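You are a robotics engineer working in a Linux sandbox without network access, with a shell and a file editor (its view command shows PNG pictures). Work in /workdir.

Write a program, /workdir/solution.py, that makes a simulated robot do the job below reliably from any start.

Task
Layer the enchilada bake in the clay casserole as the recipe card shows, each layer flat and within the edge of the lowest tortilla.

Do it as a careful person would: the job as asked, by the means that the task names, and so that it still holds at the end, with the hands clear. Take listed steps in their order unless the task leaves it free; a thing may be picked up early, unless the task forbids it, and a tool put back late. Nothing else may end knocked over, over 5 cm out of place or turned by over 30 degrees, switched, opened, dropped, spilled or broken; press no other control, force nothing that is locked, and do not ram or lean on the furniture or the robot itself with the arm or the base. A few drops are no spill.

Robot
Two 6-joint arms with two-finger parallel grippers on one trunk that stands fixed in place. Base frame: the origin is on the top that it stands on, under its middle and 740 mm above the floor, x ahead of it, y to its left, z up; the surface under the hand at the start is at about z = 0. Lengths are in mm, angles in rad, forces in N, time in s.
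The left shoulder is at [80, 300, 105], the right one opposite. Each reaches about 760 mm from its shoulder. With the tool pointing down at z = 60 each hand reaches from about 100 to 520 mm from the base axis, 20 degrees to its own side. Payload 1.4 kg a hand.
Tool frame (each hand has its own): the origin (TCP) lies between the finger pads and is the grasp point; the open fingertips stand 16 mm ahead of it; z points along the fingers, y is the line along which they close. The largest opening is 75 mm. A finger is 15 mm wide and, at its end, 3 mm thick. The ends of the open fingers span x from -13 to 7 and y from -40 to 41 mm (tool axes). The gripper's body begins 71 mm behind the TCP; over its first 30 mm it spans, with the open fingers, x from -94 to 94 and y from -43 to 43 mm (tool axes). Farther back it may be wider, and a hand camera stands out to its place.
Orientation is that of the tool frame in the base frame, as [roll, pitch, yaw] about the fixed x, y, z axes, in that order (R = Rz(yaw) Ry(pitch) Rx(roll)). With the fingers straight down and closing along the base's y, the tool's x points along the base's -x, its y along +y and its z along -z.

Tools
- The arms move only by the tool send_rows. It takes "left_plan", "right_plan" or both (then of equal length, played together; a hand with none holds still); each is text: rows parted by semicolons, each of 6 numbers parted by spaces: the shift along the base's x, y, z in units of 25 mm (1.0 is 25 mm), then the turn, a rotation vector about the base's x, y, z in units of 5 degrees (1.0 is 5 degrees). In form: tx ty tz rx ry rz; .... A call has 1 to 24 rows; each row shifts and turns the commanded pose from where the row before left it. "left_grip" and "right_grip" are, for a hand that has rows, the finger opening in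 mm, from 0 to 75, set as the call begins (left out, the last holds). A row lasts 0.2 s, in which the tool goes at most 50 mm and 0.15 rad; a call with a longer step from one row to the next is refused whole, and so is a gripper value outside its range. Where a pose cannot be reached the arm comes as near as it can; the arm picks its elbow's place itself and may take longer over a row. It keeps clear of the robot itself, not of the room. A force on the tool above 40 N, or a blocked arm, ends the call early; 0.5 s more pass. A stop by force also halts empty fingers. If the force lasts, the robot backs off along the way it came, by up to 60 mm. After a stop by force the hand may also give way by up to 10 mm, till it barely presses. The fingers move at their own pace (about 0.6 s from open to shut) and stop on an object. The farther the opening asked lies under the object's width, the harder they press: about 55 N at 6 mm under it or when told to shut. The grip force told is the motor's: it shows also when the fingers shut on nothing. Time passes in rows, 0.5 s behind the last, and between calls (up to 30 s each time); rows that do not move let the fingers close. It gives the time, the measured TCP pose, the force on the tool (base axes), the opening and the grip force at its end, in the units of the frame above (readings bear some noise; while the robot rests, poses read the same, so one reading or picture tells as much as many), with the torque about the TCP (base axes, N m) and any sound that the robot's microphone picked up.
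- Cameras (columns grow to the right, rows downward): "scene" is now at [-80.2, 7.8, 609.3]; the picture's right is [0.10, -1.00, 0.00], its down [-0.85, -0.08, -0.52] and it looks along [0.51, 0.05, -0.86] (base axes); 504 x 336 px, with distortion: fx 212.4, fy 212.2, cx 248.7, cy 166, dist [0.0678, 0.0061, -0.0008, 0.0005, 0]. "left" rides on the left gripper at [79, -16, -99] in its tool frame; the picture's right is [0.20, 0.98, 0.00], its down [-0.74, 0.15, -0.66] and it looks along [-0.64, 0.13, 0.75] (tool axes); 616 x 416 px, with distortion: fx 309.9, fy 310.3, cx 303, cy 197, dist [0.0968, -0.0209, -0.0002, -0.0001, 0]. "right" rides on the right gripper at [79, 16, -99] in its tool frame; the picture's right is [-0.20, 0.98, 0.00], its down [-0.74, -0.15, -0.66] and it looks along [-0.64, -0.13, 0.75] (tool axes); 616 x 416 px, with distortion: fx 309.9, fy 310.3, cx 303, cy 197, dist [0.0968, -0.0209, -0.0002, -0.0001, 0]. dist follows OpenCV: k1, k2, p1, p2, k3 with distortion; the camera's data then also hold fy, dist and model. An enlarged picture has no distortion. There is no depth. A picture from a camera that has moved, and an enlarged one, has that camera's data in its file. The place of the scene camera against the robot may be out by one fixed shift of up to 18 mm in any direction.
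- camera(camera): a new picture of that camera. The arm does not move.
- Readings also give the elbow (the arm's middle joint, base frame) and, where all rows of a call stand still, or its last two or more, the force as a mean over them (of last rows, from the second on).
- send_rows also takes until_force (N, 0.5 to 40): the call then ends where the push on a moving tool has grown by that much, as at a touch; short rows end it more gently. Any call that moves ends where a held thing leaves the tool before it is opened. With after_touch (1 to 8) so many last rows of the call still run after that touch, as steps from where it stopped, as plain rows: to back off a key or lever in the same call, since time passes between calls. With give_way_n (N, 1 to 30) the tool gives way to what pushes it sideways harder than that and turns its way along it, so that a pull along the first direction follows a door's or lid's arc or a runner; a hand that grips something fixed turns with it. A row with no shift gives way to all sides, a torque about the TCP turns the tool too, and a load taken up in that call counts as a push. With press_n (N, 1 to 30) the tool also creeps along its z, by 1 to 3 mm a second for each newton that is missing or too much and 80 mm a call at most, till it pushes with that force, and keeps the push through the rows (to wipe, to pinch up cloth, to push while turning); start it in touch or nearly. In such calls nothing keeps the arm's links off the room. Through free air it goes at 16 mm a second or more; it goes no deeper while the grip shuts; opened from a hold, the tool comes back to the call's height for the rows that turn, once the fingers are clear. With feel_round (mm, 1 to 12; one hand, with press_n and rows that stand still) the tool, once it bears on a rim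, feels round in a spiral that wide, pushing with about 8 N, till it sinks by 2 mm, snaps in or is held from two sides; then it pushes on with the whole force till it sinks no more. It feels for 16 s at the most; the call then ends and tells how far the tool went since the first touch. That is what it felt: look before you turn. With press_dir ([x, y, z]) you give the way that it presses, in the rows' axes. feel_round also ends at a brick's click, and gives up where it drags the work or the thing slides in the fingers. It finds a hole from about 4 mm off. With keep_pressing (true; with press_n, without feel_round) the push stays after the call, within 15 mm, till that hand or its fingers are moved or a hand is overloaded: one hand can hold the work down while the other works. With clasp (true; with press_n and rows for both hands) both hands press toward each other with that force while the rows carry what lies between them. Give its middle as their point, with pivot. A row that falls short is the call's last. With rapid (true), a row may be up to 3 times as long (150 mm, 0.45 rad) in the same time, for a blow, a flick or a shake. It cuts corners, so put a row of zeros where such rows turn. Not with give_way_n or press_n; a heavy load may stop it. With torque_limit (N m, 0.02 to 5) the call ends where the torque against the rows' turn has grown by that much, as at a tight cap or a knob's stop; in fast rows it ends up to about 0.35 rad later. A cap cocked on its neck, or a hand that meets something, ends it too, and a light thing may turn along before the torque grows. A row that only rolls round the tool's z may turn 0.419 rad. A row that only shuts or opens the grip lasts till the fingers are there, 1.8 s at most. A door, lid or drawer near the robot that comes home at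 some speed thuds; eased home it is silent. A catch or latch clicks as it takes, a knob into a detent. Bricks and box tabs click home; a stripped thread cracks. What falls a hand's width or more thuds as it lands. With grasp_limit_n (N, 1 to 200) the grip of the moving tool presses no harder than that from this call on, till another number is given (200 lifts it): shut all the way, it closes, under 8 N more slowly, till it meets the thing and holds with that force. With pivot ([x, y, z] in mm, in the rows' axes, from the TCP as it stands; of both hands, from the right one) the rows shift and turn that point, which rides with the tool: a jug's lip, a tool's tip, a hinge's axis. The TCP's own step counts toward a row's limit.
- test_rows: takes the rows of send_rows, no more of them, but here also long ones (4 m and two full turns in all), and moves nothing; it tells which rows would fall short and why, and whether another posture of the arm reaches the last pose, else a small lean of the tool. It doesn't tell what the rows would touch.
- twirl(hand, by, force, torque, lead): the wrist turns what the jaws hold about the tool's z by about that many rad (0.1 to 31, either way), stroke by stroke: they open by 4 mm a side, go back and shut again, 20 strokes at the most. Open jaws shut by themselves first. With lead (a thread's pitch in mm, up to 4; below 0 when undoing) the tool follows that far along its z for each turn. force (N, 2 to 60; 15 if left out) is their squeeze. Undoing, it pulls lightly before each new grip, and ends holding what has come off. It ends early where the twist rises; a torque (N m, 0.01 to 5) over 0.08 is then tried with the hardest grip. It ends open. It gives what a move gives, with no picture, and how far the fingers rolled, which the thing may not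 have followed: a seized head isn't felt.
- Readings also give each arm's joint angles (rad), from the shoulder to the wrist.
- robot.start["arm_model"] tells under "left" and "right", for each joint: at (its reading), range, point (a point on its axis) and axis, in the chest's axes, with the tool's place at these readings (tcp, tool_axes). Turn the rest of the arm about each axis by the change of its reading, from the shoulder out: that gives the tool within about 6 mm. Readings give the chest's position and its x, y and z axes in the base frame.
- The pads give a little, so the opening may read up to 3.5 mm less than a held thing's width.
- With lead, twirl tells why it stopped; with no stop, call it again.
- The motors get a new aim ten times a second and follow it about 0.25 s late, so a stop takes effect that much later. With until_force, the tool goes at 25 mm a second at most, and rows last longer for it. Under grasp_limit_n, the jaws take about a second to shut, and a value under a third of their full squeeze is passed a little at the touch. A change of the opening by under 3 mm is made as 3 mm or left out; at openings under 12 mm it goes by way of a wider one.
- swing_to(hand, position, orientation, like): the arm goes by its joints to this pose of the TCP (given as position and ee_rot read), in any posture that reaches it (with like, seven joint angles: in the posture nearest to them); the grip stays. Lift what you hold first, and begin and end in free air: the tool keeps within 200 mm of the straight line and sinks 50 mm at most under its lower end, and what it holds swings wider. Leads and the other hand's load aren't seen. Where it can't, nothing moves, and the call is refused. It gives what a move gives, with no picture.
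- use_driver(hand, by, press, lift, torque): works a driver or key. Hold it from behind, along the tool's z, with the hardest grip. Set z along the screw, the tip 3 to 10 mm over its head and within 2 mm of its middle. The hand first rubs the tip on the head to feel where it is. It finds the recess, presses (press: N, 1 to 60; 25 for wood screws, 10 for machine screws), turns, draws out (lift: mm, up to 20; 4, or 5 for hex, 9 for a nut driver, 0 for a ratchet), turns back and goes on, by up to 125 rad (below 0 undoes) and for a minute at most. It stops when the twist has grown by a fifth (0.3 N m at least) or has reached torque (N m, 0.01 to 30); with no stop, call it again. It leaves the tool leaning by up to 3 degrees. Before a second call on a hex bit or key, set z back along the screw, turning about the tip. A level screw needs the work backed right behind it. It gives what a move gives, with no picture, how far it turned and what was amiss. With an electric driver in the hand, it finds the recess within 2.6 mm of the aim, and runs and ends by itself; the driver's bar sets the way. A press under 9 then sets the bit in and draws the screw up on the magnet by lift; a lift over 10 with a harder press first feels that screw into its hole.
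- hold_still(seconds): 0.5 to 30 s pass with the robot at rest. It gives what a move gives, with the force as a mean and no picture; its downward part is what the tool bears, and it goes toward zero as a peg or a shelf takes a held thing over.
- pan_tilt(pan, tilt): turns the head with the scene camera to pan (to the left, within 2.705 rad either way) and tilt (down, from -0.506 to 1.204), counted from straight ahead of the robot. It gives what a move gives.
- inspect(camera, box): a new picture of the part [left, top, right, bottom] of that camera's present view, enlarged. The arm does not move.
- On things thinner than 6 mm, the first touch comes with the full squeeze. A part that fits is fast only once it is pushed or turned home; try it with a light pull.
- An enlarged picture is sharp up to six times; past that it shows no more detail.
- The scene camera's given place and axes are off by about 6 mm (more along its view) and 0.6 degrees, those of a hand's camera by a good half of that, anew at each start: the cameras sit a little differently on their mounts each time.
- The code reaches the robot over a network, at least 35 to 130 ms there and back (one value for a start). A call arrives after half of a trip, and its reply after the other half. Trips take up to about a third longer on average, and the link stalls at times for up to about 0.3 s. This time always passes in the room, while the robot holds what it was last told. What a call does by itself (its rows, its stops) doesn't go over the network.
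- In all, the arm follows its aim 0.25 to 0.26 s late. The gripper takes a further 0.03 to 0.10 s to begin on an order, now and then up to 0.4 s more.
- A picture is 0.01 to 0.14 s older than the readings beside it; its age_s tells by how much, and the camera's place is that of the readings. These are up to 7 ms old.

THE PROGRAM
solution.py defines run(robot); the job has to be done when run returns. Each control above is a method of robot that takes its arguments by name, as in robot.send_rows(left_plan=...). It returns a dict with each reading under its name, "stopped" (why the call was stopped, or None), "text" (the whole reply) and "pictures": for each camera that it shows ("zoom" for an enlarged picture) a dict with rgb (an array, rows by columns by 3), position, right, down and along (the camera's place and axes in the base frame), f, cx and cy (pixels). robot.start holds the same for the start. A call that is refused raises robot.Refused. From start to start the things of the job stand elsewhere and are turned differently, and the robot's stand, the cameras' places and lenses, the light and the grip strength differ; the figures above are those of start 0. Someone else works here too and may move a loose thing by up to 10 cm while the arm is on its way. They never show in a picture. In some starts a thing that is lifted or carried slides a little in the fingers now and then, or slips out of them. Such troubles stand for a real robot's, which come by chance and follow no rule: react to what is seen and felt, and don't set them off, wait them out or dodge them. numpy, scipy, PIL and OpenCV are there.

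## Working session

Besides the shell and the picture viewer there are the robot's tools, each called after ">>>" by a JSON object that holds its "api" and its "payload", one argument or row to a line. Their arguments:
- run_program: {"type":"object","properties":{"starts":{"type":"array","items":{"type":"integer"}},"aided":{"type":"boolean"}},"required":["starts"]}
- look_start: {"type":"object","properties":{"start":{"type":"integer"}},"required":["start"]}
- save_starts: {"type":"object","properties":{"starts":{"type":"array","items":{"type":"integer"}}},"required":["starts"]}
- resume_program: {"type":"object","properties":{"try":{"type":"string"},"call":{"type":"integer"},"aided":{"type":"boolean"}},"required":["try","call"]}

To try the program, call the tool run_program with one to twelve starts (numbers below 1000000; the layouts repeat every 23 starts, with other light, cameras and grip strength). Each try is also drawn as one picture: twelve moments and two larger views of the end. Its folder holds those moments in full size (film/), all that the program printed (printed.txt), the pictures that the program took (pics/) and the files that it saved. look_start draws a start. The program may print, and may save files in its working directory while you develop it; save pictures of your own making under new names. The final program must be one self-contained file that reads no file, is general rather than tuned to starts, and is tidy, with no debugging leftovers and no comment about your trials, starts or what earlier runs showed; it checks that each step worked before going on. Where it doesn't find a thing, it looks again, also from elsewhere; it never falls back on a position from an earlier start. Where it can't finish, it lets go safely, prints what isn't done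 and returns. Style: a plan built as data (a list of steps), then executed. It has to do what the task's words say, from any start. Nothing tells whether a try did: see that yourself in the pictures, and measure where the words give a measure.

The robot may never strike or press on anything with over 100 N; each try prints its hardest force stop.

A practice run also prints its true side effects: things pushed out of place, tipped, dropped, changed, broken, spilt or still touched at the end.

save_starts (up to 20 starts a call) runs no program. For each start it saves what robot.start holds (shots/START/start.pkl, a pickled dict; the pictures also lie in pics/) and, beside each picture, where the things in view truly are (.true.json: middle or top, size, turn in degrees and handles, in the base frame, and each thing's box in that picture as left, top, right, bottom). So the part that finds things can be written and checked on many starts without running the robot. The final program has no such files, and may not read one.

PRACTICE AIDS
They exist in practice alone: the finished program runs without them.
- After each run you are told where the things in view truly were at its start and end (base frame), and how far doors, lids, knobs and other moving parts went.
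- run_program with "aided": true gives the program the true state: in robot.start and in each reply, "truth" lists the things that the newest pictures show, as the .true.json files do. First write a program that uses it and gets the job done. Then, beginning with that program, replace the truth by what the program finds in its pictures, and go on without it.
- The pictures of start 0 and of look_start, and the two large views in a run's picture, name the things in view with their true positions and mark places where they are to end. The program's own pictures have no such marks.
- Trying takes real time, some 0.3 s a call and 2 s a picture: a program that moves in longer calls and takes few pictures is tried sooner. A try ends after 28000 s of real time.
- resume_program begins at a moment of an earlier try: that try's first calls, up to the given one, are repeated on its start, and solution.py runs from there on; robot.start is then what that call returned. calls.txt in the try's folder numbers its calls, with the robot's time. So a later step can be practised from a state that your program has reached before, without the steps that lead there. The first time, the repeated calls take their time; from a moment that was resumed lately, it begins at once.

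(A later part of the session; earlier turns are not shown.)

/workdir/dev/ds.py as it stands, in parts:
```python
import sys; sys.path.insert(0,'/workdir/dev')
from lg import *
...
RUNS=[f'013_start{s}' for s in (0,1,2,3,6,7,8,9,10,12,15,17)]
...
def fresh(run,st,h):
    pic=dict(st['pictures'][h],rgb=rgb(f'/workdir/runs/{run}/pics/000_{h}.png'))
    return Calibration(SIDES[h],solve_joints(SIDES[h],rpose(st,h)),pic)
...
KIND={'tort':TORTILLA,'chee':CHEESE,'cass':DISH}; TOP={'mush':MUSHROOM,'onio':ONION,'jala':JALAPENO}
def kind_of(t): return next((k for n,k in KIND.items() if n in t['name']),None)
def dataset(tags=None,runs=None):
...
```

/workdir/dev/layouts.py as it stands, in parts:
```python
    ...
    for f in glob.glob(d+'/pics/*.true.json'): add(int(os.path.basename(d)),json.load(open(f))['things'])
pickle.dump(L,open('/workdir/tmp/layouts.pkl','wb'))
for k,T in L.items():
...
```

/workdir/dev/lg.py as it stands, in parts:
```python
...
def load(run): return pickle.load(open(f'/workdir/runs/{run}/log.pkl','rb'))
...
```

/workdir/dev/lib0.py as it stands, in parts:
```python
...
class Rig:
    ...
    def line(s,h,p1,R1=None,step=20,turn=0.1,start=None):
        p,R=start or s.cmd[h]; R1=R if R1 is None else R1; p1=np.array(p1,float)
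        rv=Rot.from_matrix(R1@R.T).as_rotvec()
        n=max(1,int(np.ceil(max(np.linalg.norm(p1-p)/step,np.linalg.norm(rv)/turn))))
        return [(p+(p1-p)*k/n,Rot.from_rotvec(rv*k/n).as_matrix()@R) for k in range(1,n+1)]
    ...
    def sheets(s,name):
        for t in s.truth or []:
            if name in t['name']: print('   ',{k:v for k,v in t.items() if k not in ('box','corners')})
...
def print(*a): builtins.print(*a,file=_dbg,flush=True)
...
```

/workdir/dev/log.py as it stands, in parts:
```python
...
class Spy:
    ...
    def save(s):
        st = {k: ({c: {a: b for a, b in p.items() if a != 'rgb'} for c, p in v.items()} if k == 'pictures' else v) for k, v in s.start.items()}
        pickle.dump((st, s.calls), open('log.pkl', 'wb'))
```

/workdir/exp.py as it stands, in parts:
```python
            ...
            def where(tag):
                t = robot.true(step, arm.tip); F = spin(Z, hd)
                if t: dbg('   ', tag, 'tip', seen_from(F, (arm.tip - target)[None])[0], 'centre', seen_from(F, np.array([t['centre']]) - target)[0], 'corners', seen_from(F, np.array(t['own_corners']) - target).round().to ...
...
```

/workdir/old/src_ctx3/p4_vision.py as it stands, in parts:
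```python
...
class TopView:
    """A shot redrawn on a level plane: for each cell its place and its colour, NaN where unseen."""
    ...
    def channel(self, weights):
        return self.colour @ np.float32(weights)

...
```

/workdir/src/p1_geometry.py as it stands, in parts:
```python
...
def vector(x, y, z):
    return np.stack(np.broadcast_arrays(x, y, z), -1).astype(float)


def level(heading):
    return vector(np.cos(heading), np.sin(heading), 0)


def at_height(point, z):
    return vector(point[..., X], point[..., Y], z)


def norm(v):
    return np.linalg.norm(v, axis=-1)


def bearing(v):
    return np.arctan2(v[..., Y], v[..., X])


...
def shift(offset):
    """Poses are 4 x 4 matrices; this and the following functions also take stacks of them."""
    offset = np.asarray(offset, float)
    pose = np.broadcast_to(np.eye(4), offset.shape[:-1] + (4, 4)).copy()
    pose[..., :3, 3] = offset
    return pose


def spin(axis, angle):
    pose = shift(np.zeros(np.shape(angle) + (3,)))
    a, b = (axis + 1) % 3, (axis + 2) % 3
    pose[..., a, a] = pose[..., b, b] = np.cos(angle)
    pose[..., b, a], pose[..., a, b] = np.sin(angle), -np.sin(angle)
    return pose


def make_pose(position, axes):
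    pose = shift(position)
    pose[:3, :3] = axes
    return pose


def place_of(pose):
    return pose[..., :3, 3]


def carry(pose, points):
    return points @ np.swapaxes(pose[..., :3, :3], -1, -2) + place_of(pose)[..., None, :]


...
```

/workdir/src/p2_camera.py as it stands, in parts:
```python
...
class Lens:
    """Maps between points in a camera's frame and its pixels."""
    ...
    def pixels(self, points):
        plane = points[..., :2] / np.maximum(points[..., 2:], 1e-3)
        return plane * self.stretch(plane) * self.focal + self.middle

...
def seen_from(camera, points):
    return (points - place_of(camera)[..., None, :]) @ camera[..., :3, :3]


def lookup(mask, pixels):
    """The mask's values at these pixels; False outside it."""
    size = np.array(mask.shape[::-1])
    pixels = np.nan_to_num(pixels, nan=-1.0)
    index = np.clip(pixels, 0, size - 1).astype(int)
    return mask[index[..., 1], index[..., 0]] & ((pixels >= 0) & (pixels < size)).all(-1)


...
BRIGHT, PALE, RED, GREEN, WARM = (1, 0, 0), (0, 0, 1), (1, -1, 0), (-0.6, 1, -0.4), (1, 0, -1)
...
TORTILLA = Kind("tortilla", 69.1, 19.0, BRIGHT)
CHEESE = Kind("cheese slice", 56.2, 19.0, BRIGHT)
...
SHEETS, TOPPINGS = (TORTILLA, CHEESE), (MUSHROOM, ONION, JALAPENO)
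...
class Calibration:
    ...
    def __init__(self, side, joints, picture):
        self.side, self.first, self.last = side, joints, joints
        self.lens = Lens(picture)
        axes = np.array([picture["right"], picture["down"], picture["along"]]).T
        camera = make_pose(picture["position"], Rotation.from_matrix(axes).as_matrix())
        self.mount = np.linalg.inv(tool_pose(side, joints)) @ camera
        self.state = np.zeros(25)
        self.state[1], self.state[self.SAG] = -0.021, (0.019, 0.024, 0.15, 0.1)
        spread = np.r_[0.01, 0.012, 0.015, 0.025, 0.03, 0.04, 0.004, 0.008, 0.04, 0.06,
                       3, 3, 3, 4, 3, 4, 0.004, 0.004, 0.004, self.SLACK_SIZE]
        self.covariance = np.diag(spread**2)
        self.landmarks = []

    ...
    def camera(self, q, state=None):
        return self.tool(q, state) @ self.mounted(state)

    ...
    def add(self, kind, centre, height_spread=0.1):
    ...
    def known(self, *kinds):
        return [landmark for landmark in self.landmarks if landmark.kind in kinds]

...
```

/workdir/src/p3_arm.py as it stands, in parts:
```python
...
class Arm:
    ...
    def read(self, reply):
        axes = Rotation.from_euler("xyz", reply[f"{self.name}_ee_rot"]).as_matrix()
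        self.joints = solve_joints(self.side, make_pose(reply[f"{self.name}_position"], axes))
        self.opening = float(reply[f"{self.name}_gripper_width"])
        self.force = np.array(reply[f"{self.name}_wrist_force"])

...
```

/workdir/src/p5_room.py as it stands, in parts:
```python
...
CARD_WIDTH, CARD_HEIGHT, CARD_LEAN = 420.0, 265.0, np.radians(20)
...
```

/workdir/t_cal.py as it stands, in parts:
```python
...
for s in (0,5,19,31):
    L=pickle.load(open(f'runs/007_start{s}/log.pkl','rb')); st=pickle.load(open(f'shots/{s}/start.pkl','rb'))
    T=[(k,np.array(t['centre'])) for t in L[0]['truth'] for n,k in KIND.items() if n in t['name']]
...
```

View /workdir/tmp/a.png

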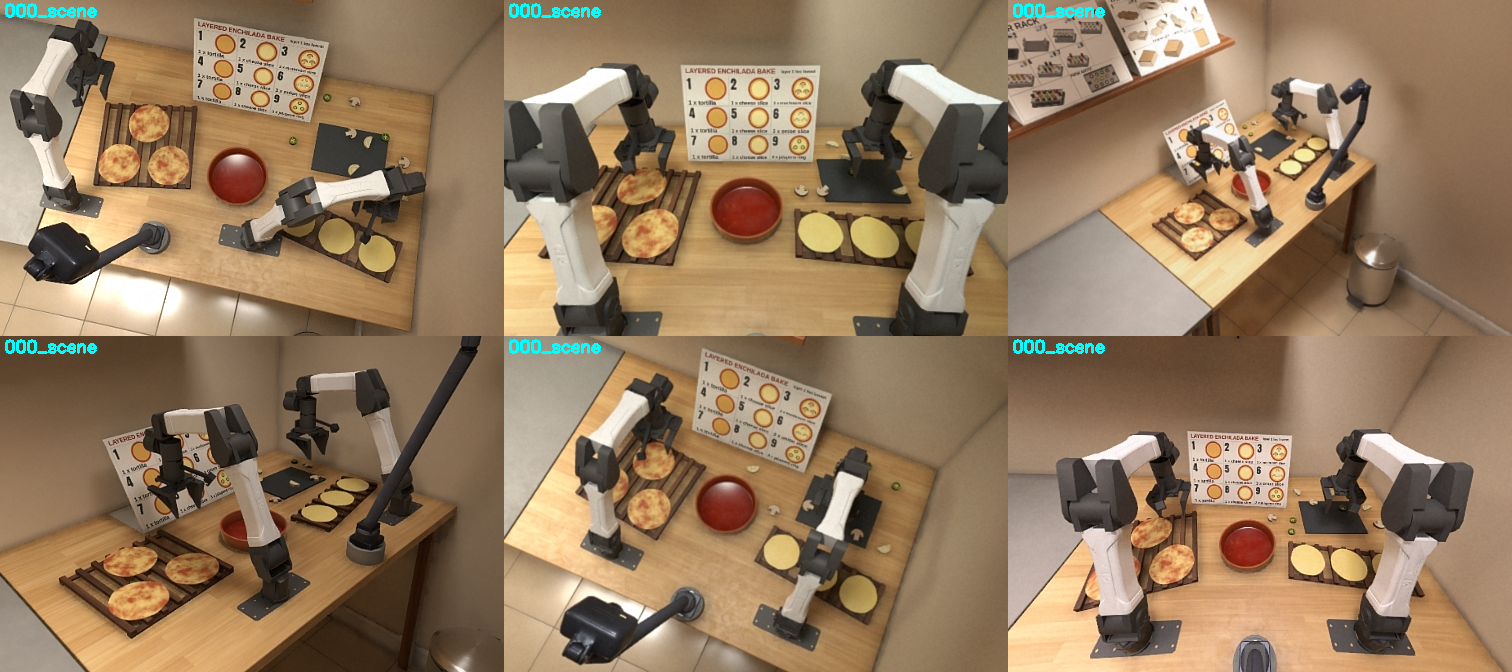

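```bash
cd /workdir && cat > an20.py <<'E'
import sys; sys.path.insert(0,'/workdir/dev')
from ds import *
u,v=np.meshgrid(np.arange(240,-240,-1.),np.arange(290,-20,-1.))
def rect(lens,cam,img,free,x,y,yaw=0,lean=CARD_LEAN):
    P=carry(shift([x,y,0])@spin(Z,yaw)@spin(Y,lean),vector(0,u,v).reshape(-1,3)).reshape(*u.shape,3); px=np.clip(lens.pixels(seen_from(cam,P.reshape(-1,3))).reshape(*u.shape,2),-9,9999).astype(np.float32)
    return cv2.remap(img,px,None,cv2.INTER_LINEAR),lookup(free,px)
V=[(m.lens,m.camera(sh.joints),sh.rgb,sh.free) for run,m,sh,x,T in dataset(None,['013_start2','013_start15']) if x['tag'] in('survey','tort','chee')]
tiles=[]
for x in (543,550,557):
    R=[rect(*w,x,126) for w in V]; S=sum(a*b[...,None].astype(float) for a,b in R)/(sum(b for a,b in R)[...,None]+1e-6); tiles.append(S)
Image.fromarray(np.hstack(tiles).astype(np.uint8)).save('tmp/a.png')
L=pickle.load(open('tmp/layouts.pkl','rb')); tiles=[]
for n in range(23):
    best=None
    for s in (n,n+23):
        if s>39: continue
        st=pickle.load(open(f'shots/{s}/start.pkl','rb'))
        dish=[t for t in L[n] if 'cass' in t['name']][0]['centre']; x,y=(480,-224) if dish[1]<-100 else (550,26) if dish[1]<80 else (550,126)
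        p=st['pictures']['scene']; cam=make_pose(p['position'],np.array([p['right'],p['down'],p['along']]).T)
        a,b=rect(Lens(p),cam,p['rgb'],np.ones(p['rgb'].shape[:2],bool),x,y); sc=np.percentile(a[30:280,40:440,2],30)-.03*norm(place_of(cam)-[x,y,100])
        if best is None or sc>best[0]: best=(sc,a)
    a=cv2.resize(best[1],None,fx=.6,fy=.6,interpolation=cv2.INTER_AREA); cv2.putText(a,str(n),(2,16),0,.6,(0,0,255),2); tiles.append(a)
tiles.append(tiles[0]*0)
b=np.vstack([np.hstack(tiles[i:i+6]) for i in range(0,24,6)]); a=np.array(Image.open('tmp/a.png')); a=np.pad(a,((0,0),(0,b.shape[1]-a.shape[1]),(0,0)))
Image.fromarray(np.vstack([a,b])).save('tmp/a.png')
E
python3 an20.py
```

```text
(no output)
```

View /workdir/tmp/a.png

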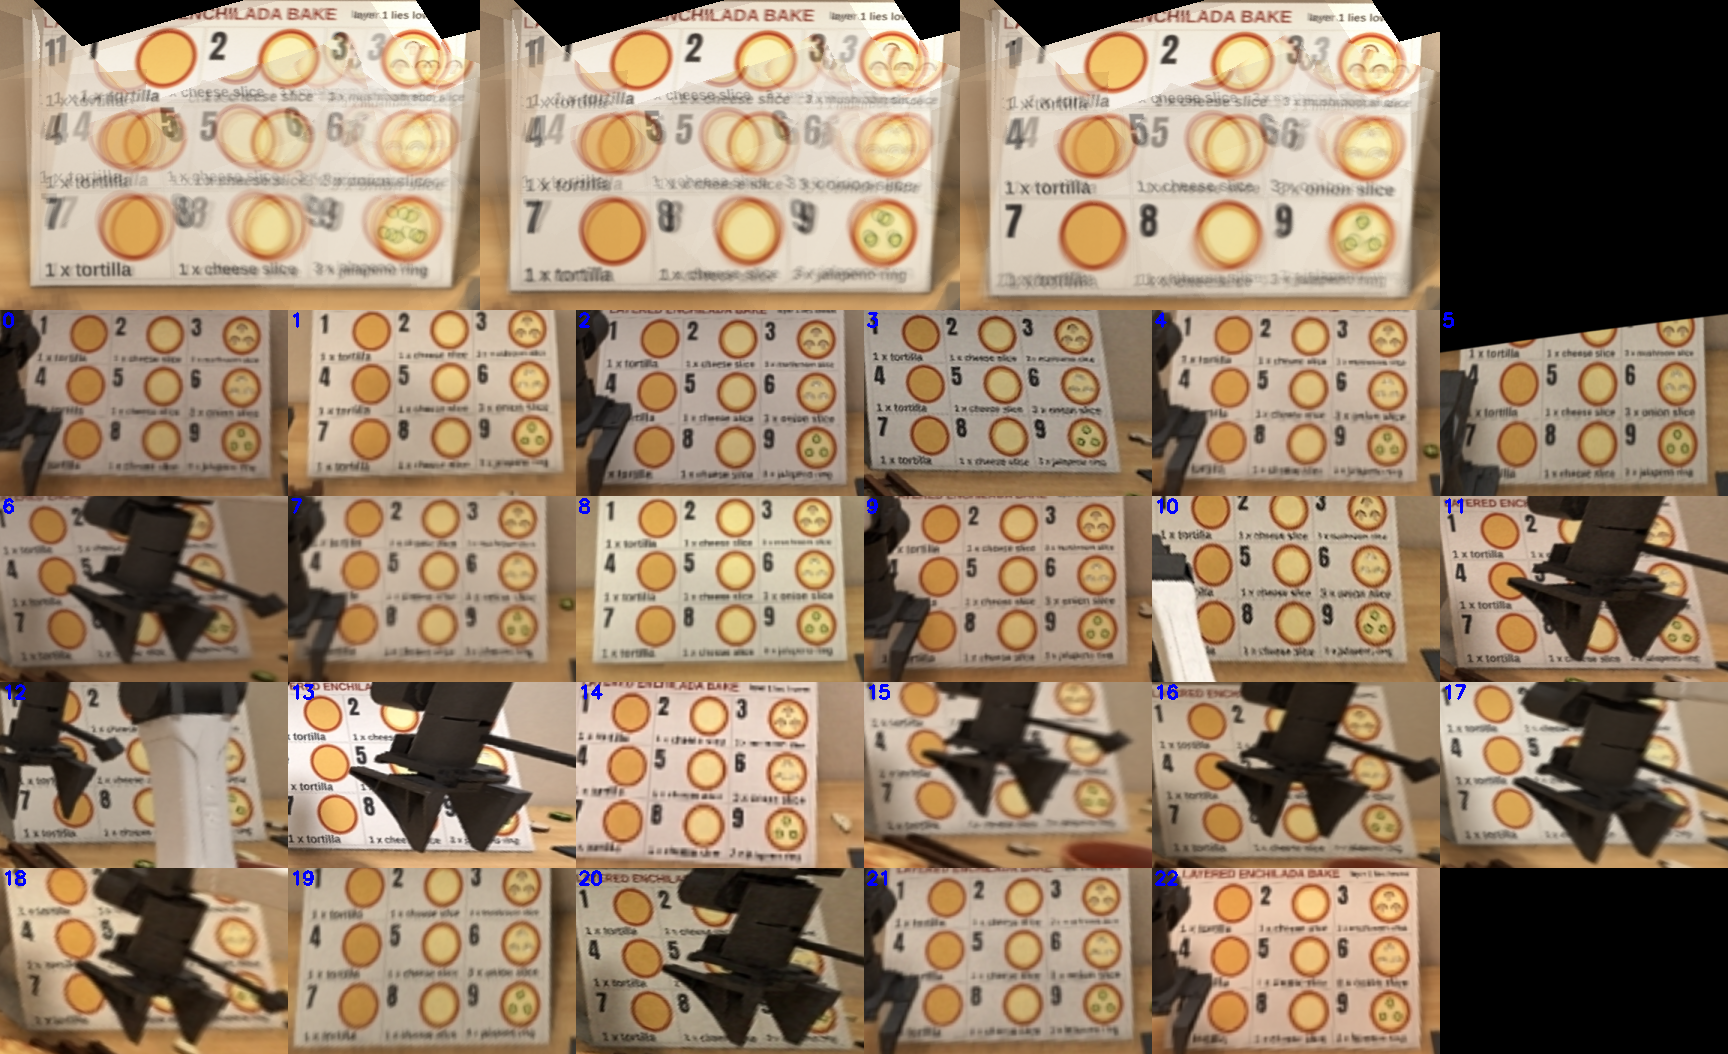

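```bash
cd /workdir && cat > an20.py <<'E'
import sys; sys.path.insert(0,'/workdir/dev')
from ds import *
u,v=np.meshgrid(np.arange(240,-240,-1.),np.arange(330,-20,-1.))
def rect(lens,cam,img,free,x,y,lean,s=1):
    uu,vv=u[::s,::s],v[::s,::s]
    P=carry(shift([x,y,0])@spin(Y,lean),vector(0,uu,vv).reshape(-1,3)); px=np.clip(lens.pixels(seen_from(cam,P)).reshape(*uu.shape,2),-9,9999).astype(np.float32)
    return cv2.remap(img,px,None,cv2.INTER_LINEAR).astype(float),lookup(free,px)
V=[(m.lens,m.camera(sh.joints),sh.rgb,sh.free) for run,m,sh,x,T in dataset(None,['013_start2','013_start15']) if x['tag'] in('survey','tort','chee')]
def mean(x,lean,s):
    R=[rect(*w,x,126,np.radians(lean),s) for w in V]; return sum(a*b[...,None] for a,b in R)/(sum(b for a,b in R)[...,None]+1e-6)
res=[]
for x in (545,548,551,554):
    for lean in (24,26,28,30,32):
        S=mean(x,lean,3); g=np.log(S[25:105,12:-12,2]+12); res.append((np.abs(np.diff(g,axis=1)).mean().round(4),x,lean))
print(sorted(res)[-4:]); _,x,lean=max(res)
S=cv2.resize(mean(x,lean,1),None,fx=2,fy=2).astype(np.uint8)
for a in range(-200,201,50): cv2.line(S,(2*(240-a),0),(2*(240-a),12),(0,0,255)); cv2.putText(S,str(a),(2*(240-a),24),0,.4,(0,0,255))
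for a in range(0,330,50): cv2.line(S,(0,2*(330-a)),(12,2*(330-a)),(0,0,255)); cv2.putText(S,str(a),(14,2*(330-a)),0,.4,(0,0,255))
Image.fromarray(S).save('tmp/a.png')
E
python3 an20.py
```

```text
[(np.float64(0.0959), 545, 30), (np.float64(0.0973), 548, 26), (np.float64(0.098), 548, 28), (np.float64(0.0995), 545, 28)]
```

View /workdir/tmp/a.png

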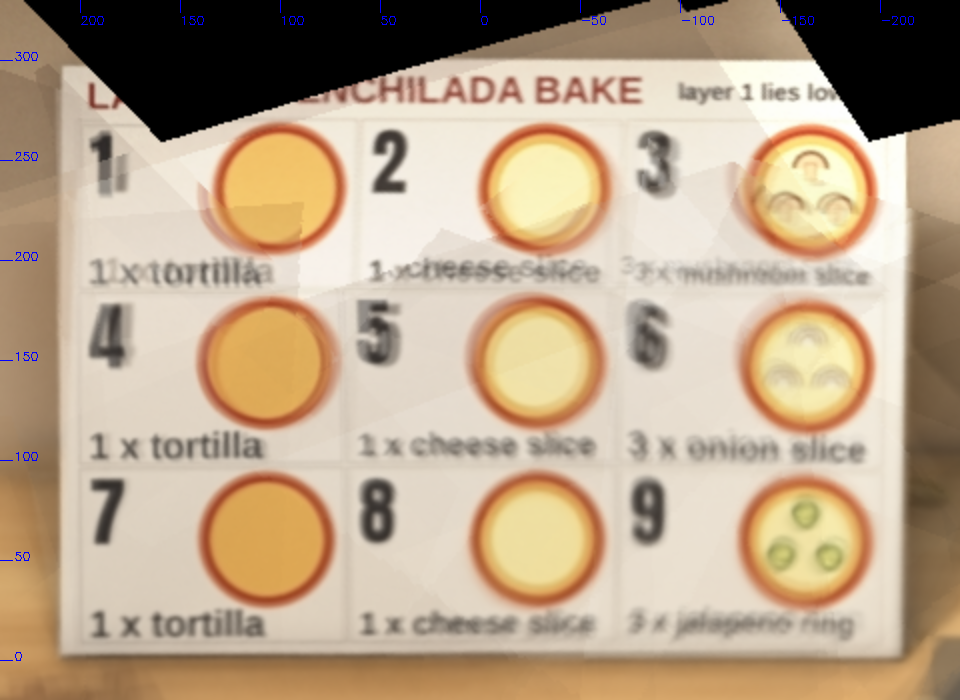

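```bash
cd /workdir && python3 - <<'E'
s=open('src/p4_vision.py').read()
s+='''

SLAT_WIDTH, SLAT_HEIGHT = 14.0, 18.0
SLAT_PITCH = {TORTILLA: 43.7, CHEESE: 47.0}


def find_slats(model, shots, landmark):
    """The heading of the slats under a sheet, and how far to the left of its middle a gap runs."""
    centre, pitch = model.centre(landmark), SLAT_PITCH[landmark.kind]
    headings = np.radians(np.arange(-90, 90, 0.5))
    across = level(headings + np.pi / 2)[:, :2].T
    total = weight = 0
    for shot in shots:
        view = TopView(model, shot, at_height(centre, SLAT_HEIGHT), 125, 1.5, 0.5)
        slopes = view.slopes(BRIGHT, 1.2, 0.15)
        usable = (np.hypot(*slopes) > 0.3) & (norm(view.places - centre) < 125)
        for sheet in model.known(*SHEETS):
            usable &= norm(view.places - model.centre(sheet)) > sheet.kind.radius + 6
        top, slopes = view.places[usable], slopes[:, usable].T
        foot = top + (top - view.eye) * SLAT_HEIGHT / (view.eye[Z] - SLAT_HEIGHT)
        top, foot = ((points - centre)[:, :2] @ across for points in (top, foot))
        rise = slopes @ across
        slat = np.where(rise > 0, np.minimum(top, foot) - SLAT_WIDTH / 2, np.maximum(top, foot) + SLAT_WIDTH / 2)
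        total = total + (rise**4 * np.exp(2j * np.pi * slat / pitch)).sum(0)
        weight += (norm(slopes)**4).sum()
    best = abs(total).argmax()
    return headings[best], np.angle(-total[best]) * pitch / (2 * np.pi), abs(total[best]) / (weight + 1)
'''
open('src/p4_vision.py','w').write(s)
E
cat > an21.py <<'E'
import sys; sys.path.insert(0,'/workdir/dev')
from ds import *
from collections import defaultdict
G=defaultdict(list)
for run,m,sh,x,T in dataset(('tort','chee')):
    k=len(G[run,x['tag']]); sheets=[t for t in T if x['tag'] in t['name']]
    for t in T:
        if kind_of(t) in SHEETS: l=m.add(kind_of(t),np.array(t['centre'],float)); t['l']=l
    t=sheets[k//2]; hd,off,sc=find_slats(m,[sh],t['l'])
    c=np.array([s['centre'] for s in sheets]); rack=[r for r in T if ('square' if x['tag']=='tort' else 'long') in r['name']]
    if x['tag']=='chee': true=np.degrees(bearing(c[c[:,1].argmax()]-c[c[:,1].argmin()]))-90
    else: two=c[np.argsort(c[:,0])[:2]]; true=np.degrees(bearing(two[two[:,1].argmax()]-two[two[:,1].argmin()]))-90
    G[run,x['tag']].append('%5.1f %5.1f %.2f'%(np.degrees(hd)-true,off,sc))
for k,v in G.items(): print(k[0][9:].ljust(2),k[1],' | '.join(v))
W=[];C={'mush':[],'onio':[]}
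for run,m,sh,x,T in dataset(('close',)):
    b=[t for t in T if 'board' in t['name']]
    if not b: continue
    F=shift(at_height(np.array(b[0]['centre']),8))@spin(Z,np.radians(b[0]['yaw'])); v=TopView(m,sh,place_of(F),220,3,.5); loc=seen_from(F,v.places.reshape(-1,3)).reshape(v.places.shape)
    far=np.min([norm((v.places-t['centre'])[...,:2]) for t in T],0)>38
    ins=(abs(loc[...,0])<100)&(abs(loc[...,1])<68)&v.seen&far; out=((abs(loc[...,0])>135)|(abs(loc[...,1])>105))&(abs(loc[...,0])<150)&(loc[...,1]>-60)&(loc[...,1]<150)&v.seen&far
    if ins.sum()>100 and out.sum()>100: W.append(np.r_[np.percentile(v.channel(WARM)[ins],[50,97]),np.percentile(v.channel(WARM)[out],[10,50])])
W=np.array(W); print(len(W),W.min(0),np.median(W,0),W.max(0))
E
python3 an21.py
```

```text
0  tort   1.2  -9.1 0.30 |  -1.3  -6.9 0.31 |  -0.8   6.1 0.28 |  -1.3   2.8 0.25 |  -3.3  -7.3 0.23 |  -0.8  -3.0 0.21
0  chee   4.4 -20.3 0.12 |  -7.1 -16.9 0.14 | -78.6  16.4 0.18 |  85.4 -19.6 0.11 |  77.9 -23.1 0.14 |   0.4  21.2 0.10
1  tort   3.6  -7.5 0.31 |   0.6  -7.5 0.35 |  -0.9   1.8 0.24 |   0.6  -2.0 0.24 |  -0.4  -5.8 0.17 |  -1.4  -9.0 0.24
1  chee  -5.4  23.1 0.15 |  -6.4 -16.8 0.17 |  93.1   6.7 0.11 |  -6.4  19.8 0.13 |  78.6 -22.7 0.14 |   0.1   9.6 0.10
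2  tort   0.0  -7.7 0.26 |  -0.5 -10.3 0.27 |  -0.5   6.5 0.32 |  -0.5  -0.3 0.19 |  -2.0  -1.8 0.19 |  -0.5  -6.4 0.25
2  chee  -1.8 -19.0 0.22 |  -2.8 -14.7 0.25 | -90.8  12.4 0.14 |  -1.8  17.6 0.14 |  -2.8  19.2 0.13 |  -1.8  23.5 0.13
3  tort   1.3  -3.2 0.23 |   0.8  -7.8 0.29 |   1.3  -0.8 0.20 |  -2.7   4.4 0.33 |   1.8   0.1 0.15 |  -1.2  -4.6 0.25
3  chee  -6.3 -14.5 0.18 |  -4.8 -13.7 0.20 |   0.7  21.4 0.08 |  -0.8  17.2 0.16 |   0.2   8.9 0.21 |   2.2  18.1 0.11
6  tort   0.7  -9.2 0.30 |   0.7 -11.5 0.22 |  -0.8  -1.8 0.18 |  -1.3   1.4 0.24 |  -1.3  -8.9 0.26 |  -4.3  -6.9 0.15
6  chee  -4.5 -16.5 0.15 |  -2.0 -19.5 0.18 | -93.5  21.3 0.09 | -96.5 -20.3 0.13 |  79.0 -17.7 0.08 |  -1.5  13.7 0.13
7  tort   4.9  -6.8 0.34 |   0.9  -7.9 0.31 |   0.9  -2.3 0.19 |  -2.6  -1.9 0.20 |  -1.6  -3.9 0.18 |  -3.1  -7.1 0.21
7  chee   2.7 -17.8 0.15 |   1.2 -12.4 0.21 |  87.2 -21.4 0.12 |  99.7 -20.0 0.19 |  80.7 -20.4 0.15 |  99.2  20.2 0.13
8  tort   3.3  -8.3 0.22 |   0.3  -8.8 0.26 |  -2.7   6.1 0.31 |  -2.2   3.9 0.26 |  -3.7  -8.7 0.19 |   2.3  -0.2 0.20
8  chee   1.1 -16.8 0.18 |  -0.9 -12.9 0.20 | -81.9   2.2 0.15 |  -2.4  18.1 0.11 | -68.9  10.9 0.11 |  83.1 -16.8 0.10
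9  tort   1.5  -9.2 0.28 |  -2.0  -5.9 0.33 |  -1.5   6.3 0.31 |  -2.0   3.8 0.22 |  -4.0  -8.7 0.26 |   1.5  -3.3 0.22
9  chee   4.4 -11.8 0.20 |   2.4 -12.4 0.24 |  88.4 -22.8 0.23 |  84.4 -21.7 0.11 | -80.1 -22.0 0.14 |   8.9  13.6 0.18
10 tort   4.5  -7.1 0.32 |   1.0  -8.3 0.28 |  -2.5   3.3 0.21 |   1.0   1.5 0.34 |  -7.0 -14.6 0.19 |   4.5  -0.6 0.22
10 chee   0.8 -15.9 0.22 |  -3.2 -17.0 0.18 |  94.3   4.3 0.12 |  91.3   4.3 0.17 |  -1.7   7.1 0.23 |  79.3 -23.4 0.12
12 tort   1.4  -6.9 0.32 |  -0.6  -7.0 0.24 |  -2.6   3.5 0.23 |  -1.1   2.3 0.20 |  -1.6  -5.6 0.24 |  -2.1  -2.7 0.18
12 chee   3.6 -12.9 0.17 |   0.1 -12.9 0.20 | -90.9  -9.2 0.14 | -89.9  -7.8 0.11 | -91.9 -14.8 0.17 | -85.9 -15.4 0.09
15 tort   2.6  -7.8 0.33 |  -0.9  -8.9 0.29 |  -2.9   4.6 0.24 |  -0.4   1.9 0.22 |  -3.4  -8.0 0.24 |   0.6  -8.0 0.16
15 chee  15.5  -8.0 0.12 |  -2.0 -15.3 0.22 | -80.5   3.5 0.12 |  79.0  -4.0 0.09 |  81.0 -17.4 0.12 |   2.5  10.7 0.13
17 tort   0.9  -7.6 0.31 |  -1.1  -7.5 0.25 |  -1.1   2.5 0.22 |   0.9  -2.6 0.21 |  -2.1  -3.1 0.22 |  -0.6  -7.2 0.24
17 chee  -2.0 -18.7 0.22 |  -4.0 -15.0 0.20 |  -4.0  23.4 0.12 |  -2.0  17.5 0.15 |   0.5  19.0 0.15 |  -0.0  21.4 0.12
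23 [-0.01  0.    0.05  0.33] [0.04 0.08 0.61 0.65] [0.12 0.29 0.75 0.8 ]
```

```bash
cd /workdir && cat > an22.py <<'E'
import sys; sys.path.insert(0,'/workdir/dev')
from ds import *
tiles=[]; k=0
for run,m,sh,x,T in dataset(('tort','chee'),['013_start9']):
    sheets=[t for t in T if x['tag'] in t['name']]; t=sheets[k%6//2]; k+=1
    if k in (1,2,3,6,7,8,9,12):
        v=TopView(m,sh,at_height(np.array(t['centre'],float),18),125,.6,.4)
        a=np.clip((np.exp(v.colour)-12)/255,0,1)**.7*255*v.seen[...,None]; a=np.ascontiguousarray(a[::-1,::-1]).astype(np.uint8)
        e=(v.eye-t['centre']); cv2.line(a,(208,208),(int(208-e[1]/.6),int(208-e[0]/.6)),(0,0,255),2); cv2.putText(a,str(e.round()),(4,14),0,.5,(0,255,255)); tiles.append(a)
Image.fromarray(np.vstack([np.hstack(tiles[:4]),np.hstack(tiles[4:])])).save('tmp/a.png')
E
python3 an22.py
```

```text
(no output)
```

View /workdir/tmp/a.png

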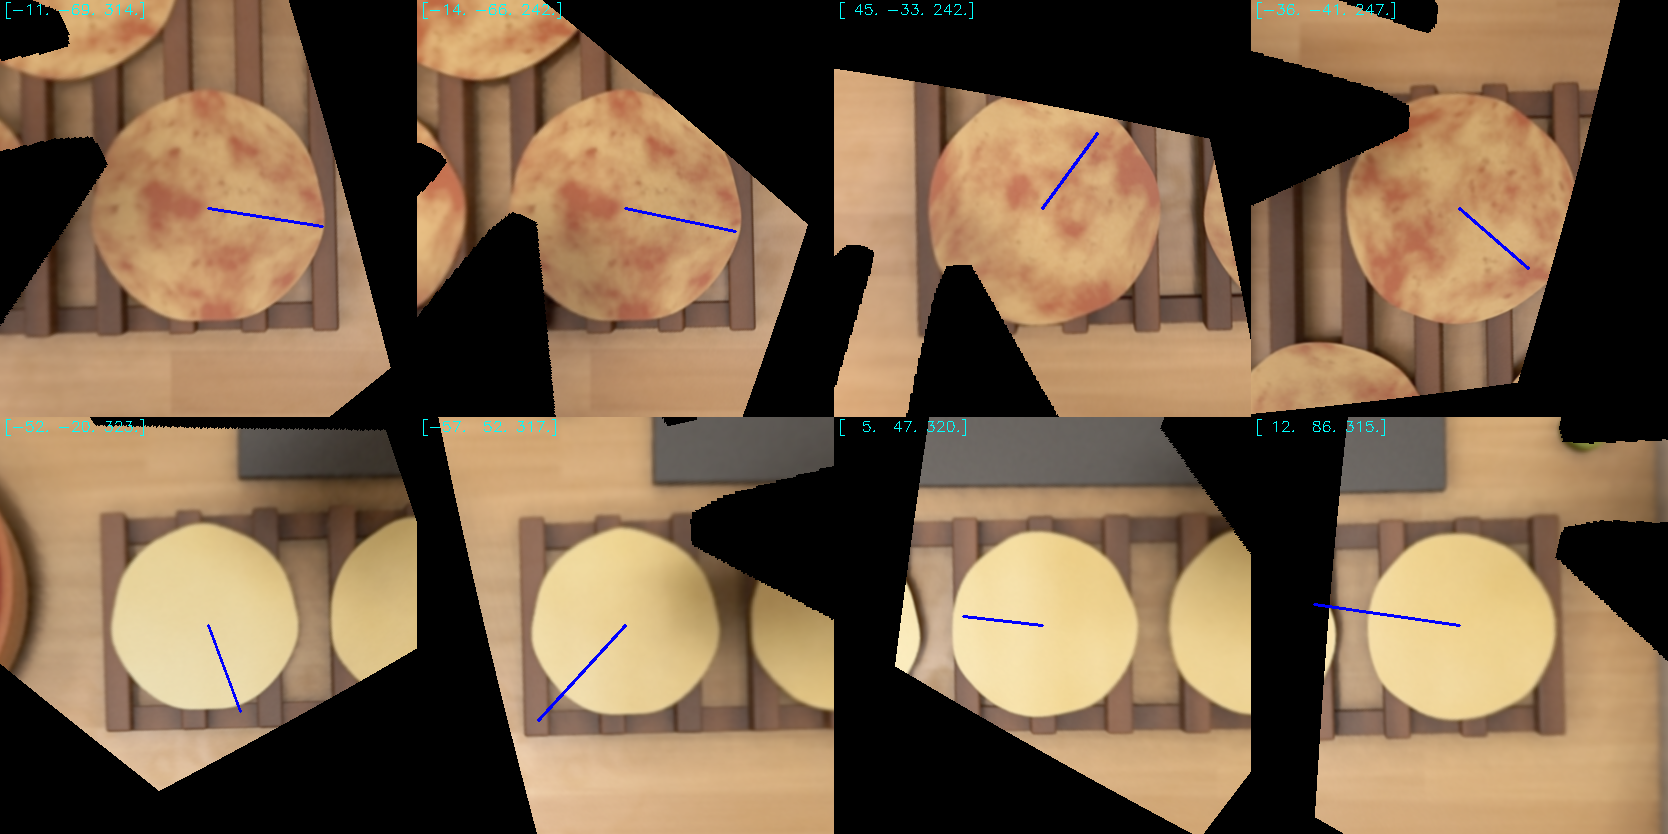

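```bash
cd /workdir && cat > an21.py <<'E'
import sys; sys.path.insert(0,'/workdir/dev')
from ds import *
from collections import defaultdict
import copy
def slats(views, centre, kind, sheets, tint, faint, win, R, power, drop):
    pitch = SLAT_PITCH[kind]; headings = np.radians(np.arange(-90, 90, 0.5)); across = level(headings + np.pi / 2)[:, :2].T
    total = weight = square = 0
    for model,shot in views:
        view = TopView(model, shot, at_height(centre, SLAT_HEIGHT), R, 1.5, 0.5)
        im=view.channel(tint); sl=np.array(np.gradient(view.smoothed(im,1.2)))*2.5*1.2/1.5; mag=np.hypot(*sl)
        sl=sl*view.seen/(maximum_filter(mag,win)+faint)
        usable = (np.hypot(*sl) > 0.2) & (norm(view.places - centre) < R)
        for c in sheets: usable &= norm(view.places - c) > kind.radius + 5
        top, sl = view.places[usable], sl[:, usable].T
        foot = top + (top - view.eye) * drop / (view.eye[Z] - SLAT_HEIGHT)
        top, foot = ((points - centre)[:, :2] @ across for points in (top, foot))
        rise = (sl @ across); w=norm(sl)[:,None]**power*(rise/norm(sl)[:,None])**16
        slat = np.where(rise > 0, np.minimum(top, foot) - SLAT_WIDTH / 2, np.maximum(top, foot) + SLAT_WIDTH / 2)
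        ph=2j * np.pi * slat / pitch
        total = total + np.array([(w * np.exp(k*ph)).sum(0) for k in (1,2,3)]); weight += (norm(sl)**power).sum()
    offs=np.arange(-pitch/2,pitch/2,.25); S=np.real(np.einsum('kh,ko->ho',total,np.exp(-2j*np.pi*np.outer([1,2,3],offs+pitch/2)/pitch)))/3/weight
    h,o=np.unravel_index(S.argmax(),S.shape)
    return headings[h],offs[o],S.max(),S[abs((headings-headings[h]+np.pi/2)%np.pi-np.pi/2)>.5].max()
D=defaultdict(list)
for run,m,sh,x,T in dataset(('tort','chee')): D[run,x['tag']].append((copy.copy(m),sh,T))
for cfg in [(BRIGHT,.3,7,125,4,18),(BRIGHT,.3,7,150,4,18),(BRIGHT,.1,7,150,4,18),((1,.5,-.7),.2,7,150,4,18)]:
  print(cfg)
  for tag in ('tort','chee'):
    out=[]
    for run in RUNS:
        V=D[run,tag]; T=V[0][2]; c=np.array([t['centre'] for t in T if tag in t['name']],float); row=[]
        if tag=='chee': true=np.degrees(bearing(c[c[:,1].argmax()]-c[c[:,1].argmin()]))-90
        else: two=c[np.argsort(c[:,0])[:2]]; true=np.degrees(bearing(two[two[:,1].argmax()]-two[two[:,1].argmin()]))-90
        for k in range(3):
            hd,off,sc,s2=slats([v[:2] for v in V[2*k:2*k+2]],c[k],KIND[tag],c,*cfg); row.append([np.degrees(hd)-true,off%47 if tag=='chee' else off,sc,s2/sc])
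        out.append(row)
    out=np.array(out); print(' ',tag,'bad',(abs(out[...,0])>8).sum(),'hd sd %.1f'%out[...,0][abs(out[...,0])<8].std(),'off',np.median(out[...,1],0),'sd',out[...,1].std(0),'sc min',out[...,2].min().round(2),'ratio max',out[...,3].max().round(2),flush=True)
E
python3 an21.py
```

```text
((1, 0, 0), 0.3, 7, 125, 4, 18)
  tort bad 0 hd sd 0.7 off [-4.23  3.27 -0.73] sd [0.24 0.69 4.24] sc min 0.23 ratio max 0.62
  chee bad 27 hd sd 1.2 off [31.75 16.38 32.5 ] sd [ 9.34 12.69 11.22] sc min 0.12 ratio max 0.98
((1, 0, 0), 0.3, 7, 150, 4, 18)
  tort bad 0 hd sd 0.7 off [-4.23  3.52 -1.1 ] sd [0.24 0.75 4.28] sc min 0.23 ratio max 0.62
  chee bad 26 hd sd 2.8 off [31.62 15.   15.5 ] sd [ 9.32 11.97 11.77] sc min 0.11 ratio max 0.99
((1, 0, 0), 0.1, 7, 150, 4, 18)
  tort bad 0 hd sd 0.8 off [-4.35  3.52 -1.35] sd [0.26 0.79 1.12] sc min 0.25 ratio max 0.43
  chee bad 23 hd sd 2.0 off [31.62 14.88 16.12] sd [ 9.34 11.73  9.84] sc min 0.09 ratio max 0.99
((1, 0.5, -0.7), 0.2, 7, 150, 4, 18)
  tort bad 0 hd sd 0.7 off [-4.23  3.02 -1.23] sd [0.26 0.67 1.1 ] sc min 0.26 ratio max 0.8
  chee bad 26 hd sd 2.3 off [31.75 15.25 25.62] sd [11.36 11.45 12.59] sc min 0.13 ratio max 1.0
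```

```bash
cd /workdir && python3 - <<'E'
s=open('an21.py').read()
s=s.replace("weight += (norm(sl)**power).sum()","weight += (norm(sl)**power).sum(); square=square+w.sum(0)")
s=s.replace("/3/weight\n","/3/(square[:,None]+LAM*weight)\n    if PRIOR is not None: S[abs((headings-PRIOR+np.pi/2)%np.pi-np.pi/2)>.45]*=.01\n")
s=s.replace("for cfg in [(BRIGHT,.3,7,125,4,18),(BRIGHT,.3,7,150,4,18),(BRIGHT,.1,7,150,4,18),((1,.5,-.7),.2,7,150,4,18)]:","for LAM,PRIOR,cfg in [(.1,None,(BRIGHT,.1,7,150,4,18)),(.3,None,(BRIGHT,.1,7,200,4,18)),(5,0,(BRIGHT,.1,7,150,4,18)),(5,0,(BRIGHT,.1,7,200,4,18))]:")
open('an21.py','w').write(s)
E
python3 an21.py
```

```text
((1, 0, 0), 0.1, 7, 150, 4, 18)
  tort bad 11 hd sd 0.8 off [-2.23  3.4  -0.98] sd [2.37 1.45 1.3 ] sc min 0.27 ratio max 0.99
  chee bad 23 hd sd 2.0 off [31.75 15.   15.62] sd [ 8.14 11.73 10.02] sc min 0.2 ratio max 0.97
((1, 0, 0), 0.1, 7, 200, 4, 18)
  tort bad 0 hd sd 0.8 off [-4.35  3.15 -1.6 ] sd [0.6  1.71 1.  ] sc min 0.25 ratio max 0.73
  chee bad 22 hd sd 2.5 off [31.5  18.25 16.75] sd [ 8.28 11.47 10.6 ] sc min 0.14 ratio max 0.98
((1, 0, 0), 0.1, 7, 150, 4, 18)
  tort bad 0 hd sd 0.8 off [-4.35  3.52 -1.35] sd [0.26 0.79 1.12] sc min 0.04 ratio max 0.06
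  chee bad 2 hd sd 2.3 off [31.75 23.   15.62] sd [0.82 4.48 5.4 ] sc min 0.01 ratio max 0.38
((1, 0, 0), 0.1, 7, 200, 4, 18)
  tort bad 0 hd sd 0.8 off [-4.35  3.27 -1.6 ] sd [0.6  1.73 0.99] sc min 0.05 ratio max 0.07
  chee bad 6 hd sd 2.8 off [31.88 23.25 15.88] sd [2.01 2.6  9.58] sc min 0.01 ratio max 0.69
```

```bash
cd /workdir && python3 - <<'E'
s=open('an21.py').read()
s=s.replace("D=defaultdict(list)","SLAT_PITCH[CHEESE]=46.\nD=defaultdict(list)").replace("off%47","off%46")
s=s.replace("    h,o=np.unravel_index(S.argmax(),S.shape)","    h,o=np.unravel_index(S.argmax(),S.shape)\n    if SQ:\n        sq=square+np.roll(square,180); h=sq.argmax(); h=max(h,(h+180)%360,key=lambda i:S[i].max()); o=S[h].argmax()")
s=s.replace("for LAM,PRIOR,cfg in [(.1,None,(BRIGHT,.1,7,150,4,18)),(.3,None,(BRIGHT,.1,7,200,4,18)),(5,0,(BRIGHT,.1,7,150,4,18)),(5,0,(BRIGHT,.1,7,200,4,18))]:","for SQ,LAM,PRIOR,cfg in [(1,.1,None,(BRIGHT,.1,7,150,4,18)),(1,.1,None,(BRIGHT,.1,7,200,4,18)),(1,5,0,(BRIGHT,.1,7,150,4,18)),(1,5,0,(BRIGHT,.1,7,120,4,18))]:")
open('an21.py','w').write(s)
E
python3 an21.py
```

```text
((1, 0, 0), 0.1, 7, 150, 4, 18)
  tort bad 12 hd sd 0.5 off [-1.48  2.9  -0.98] sd [2.26 1.32 1.22] sc min 0.27 ratio max 1.0
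  chee bad 23 hd sd 1.9 off [31.38 29.62 12.25] sd [10.31 12.44  9.81] sc min 0.19 ratio max 1.0
((1, 0, 0), 0.1, 7, 200, 4, 18)
  tort bad 6 hd sd 0.7 off [-3.85  2.77 -1.48] sd [1.92 1.63 1.21] sc min 0.3 ratio max 1.0
  chee bad 24 hd sd 3.1 off [31.38 24.75 10.38] sd [12.   10.92 10.85] sc min 0.2 ratio max 1.0
((1, 0, 0), 0.1, 7, 150, 4, 18)
  tort bad 0 hd sd 0.5 off [-4.1   2.9  -1.23] sd [0.7  0.76 0.92] sc min 0.04 ratio max 0.06
  chee bad 0 hd sd 2.0 off [31.38 22.62 15.  ] sd [0.84 3.93 3.96] sc min 0.01 ratio max 0.4
((1, 0, 0), 0.1, 7, 120, 4, 18)
  tort bad 0 hd sd 0.6 off [-4.23  2.9  -0.6 ] sd [0.55 0.81 0.73] sc min 0.04 ratio max 0.07
  chee bad 0 hd sd 1.0 off [31.25 22.5  15.  ] sd [0.64 3.89 1.05] sc min 0.01 ratio max 0.26
```

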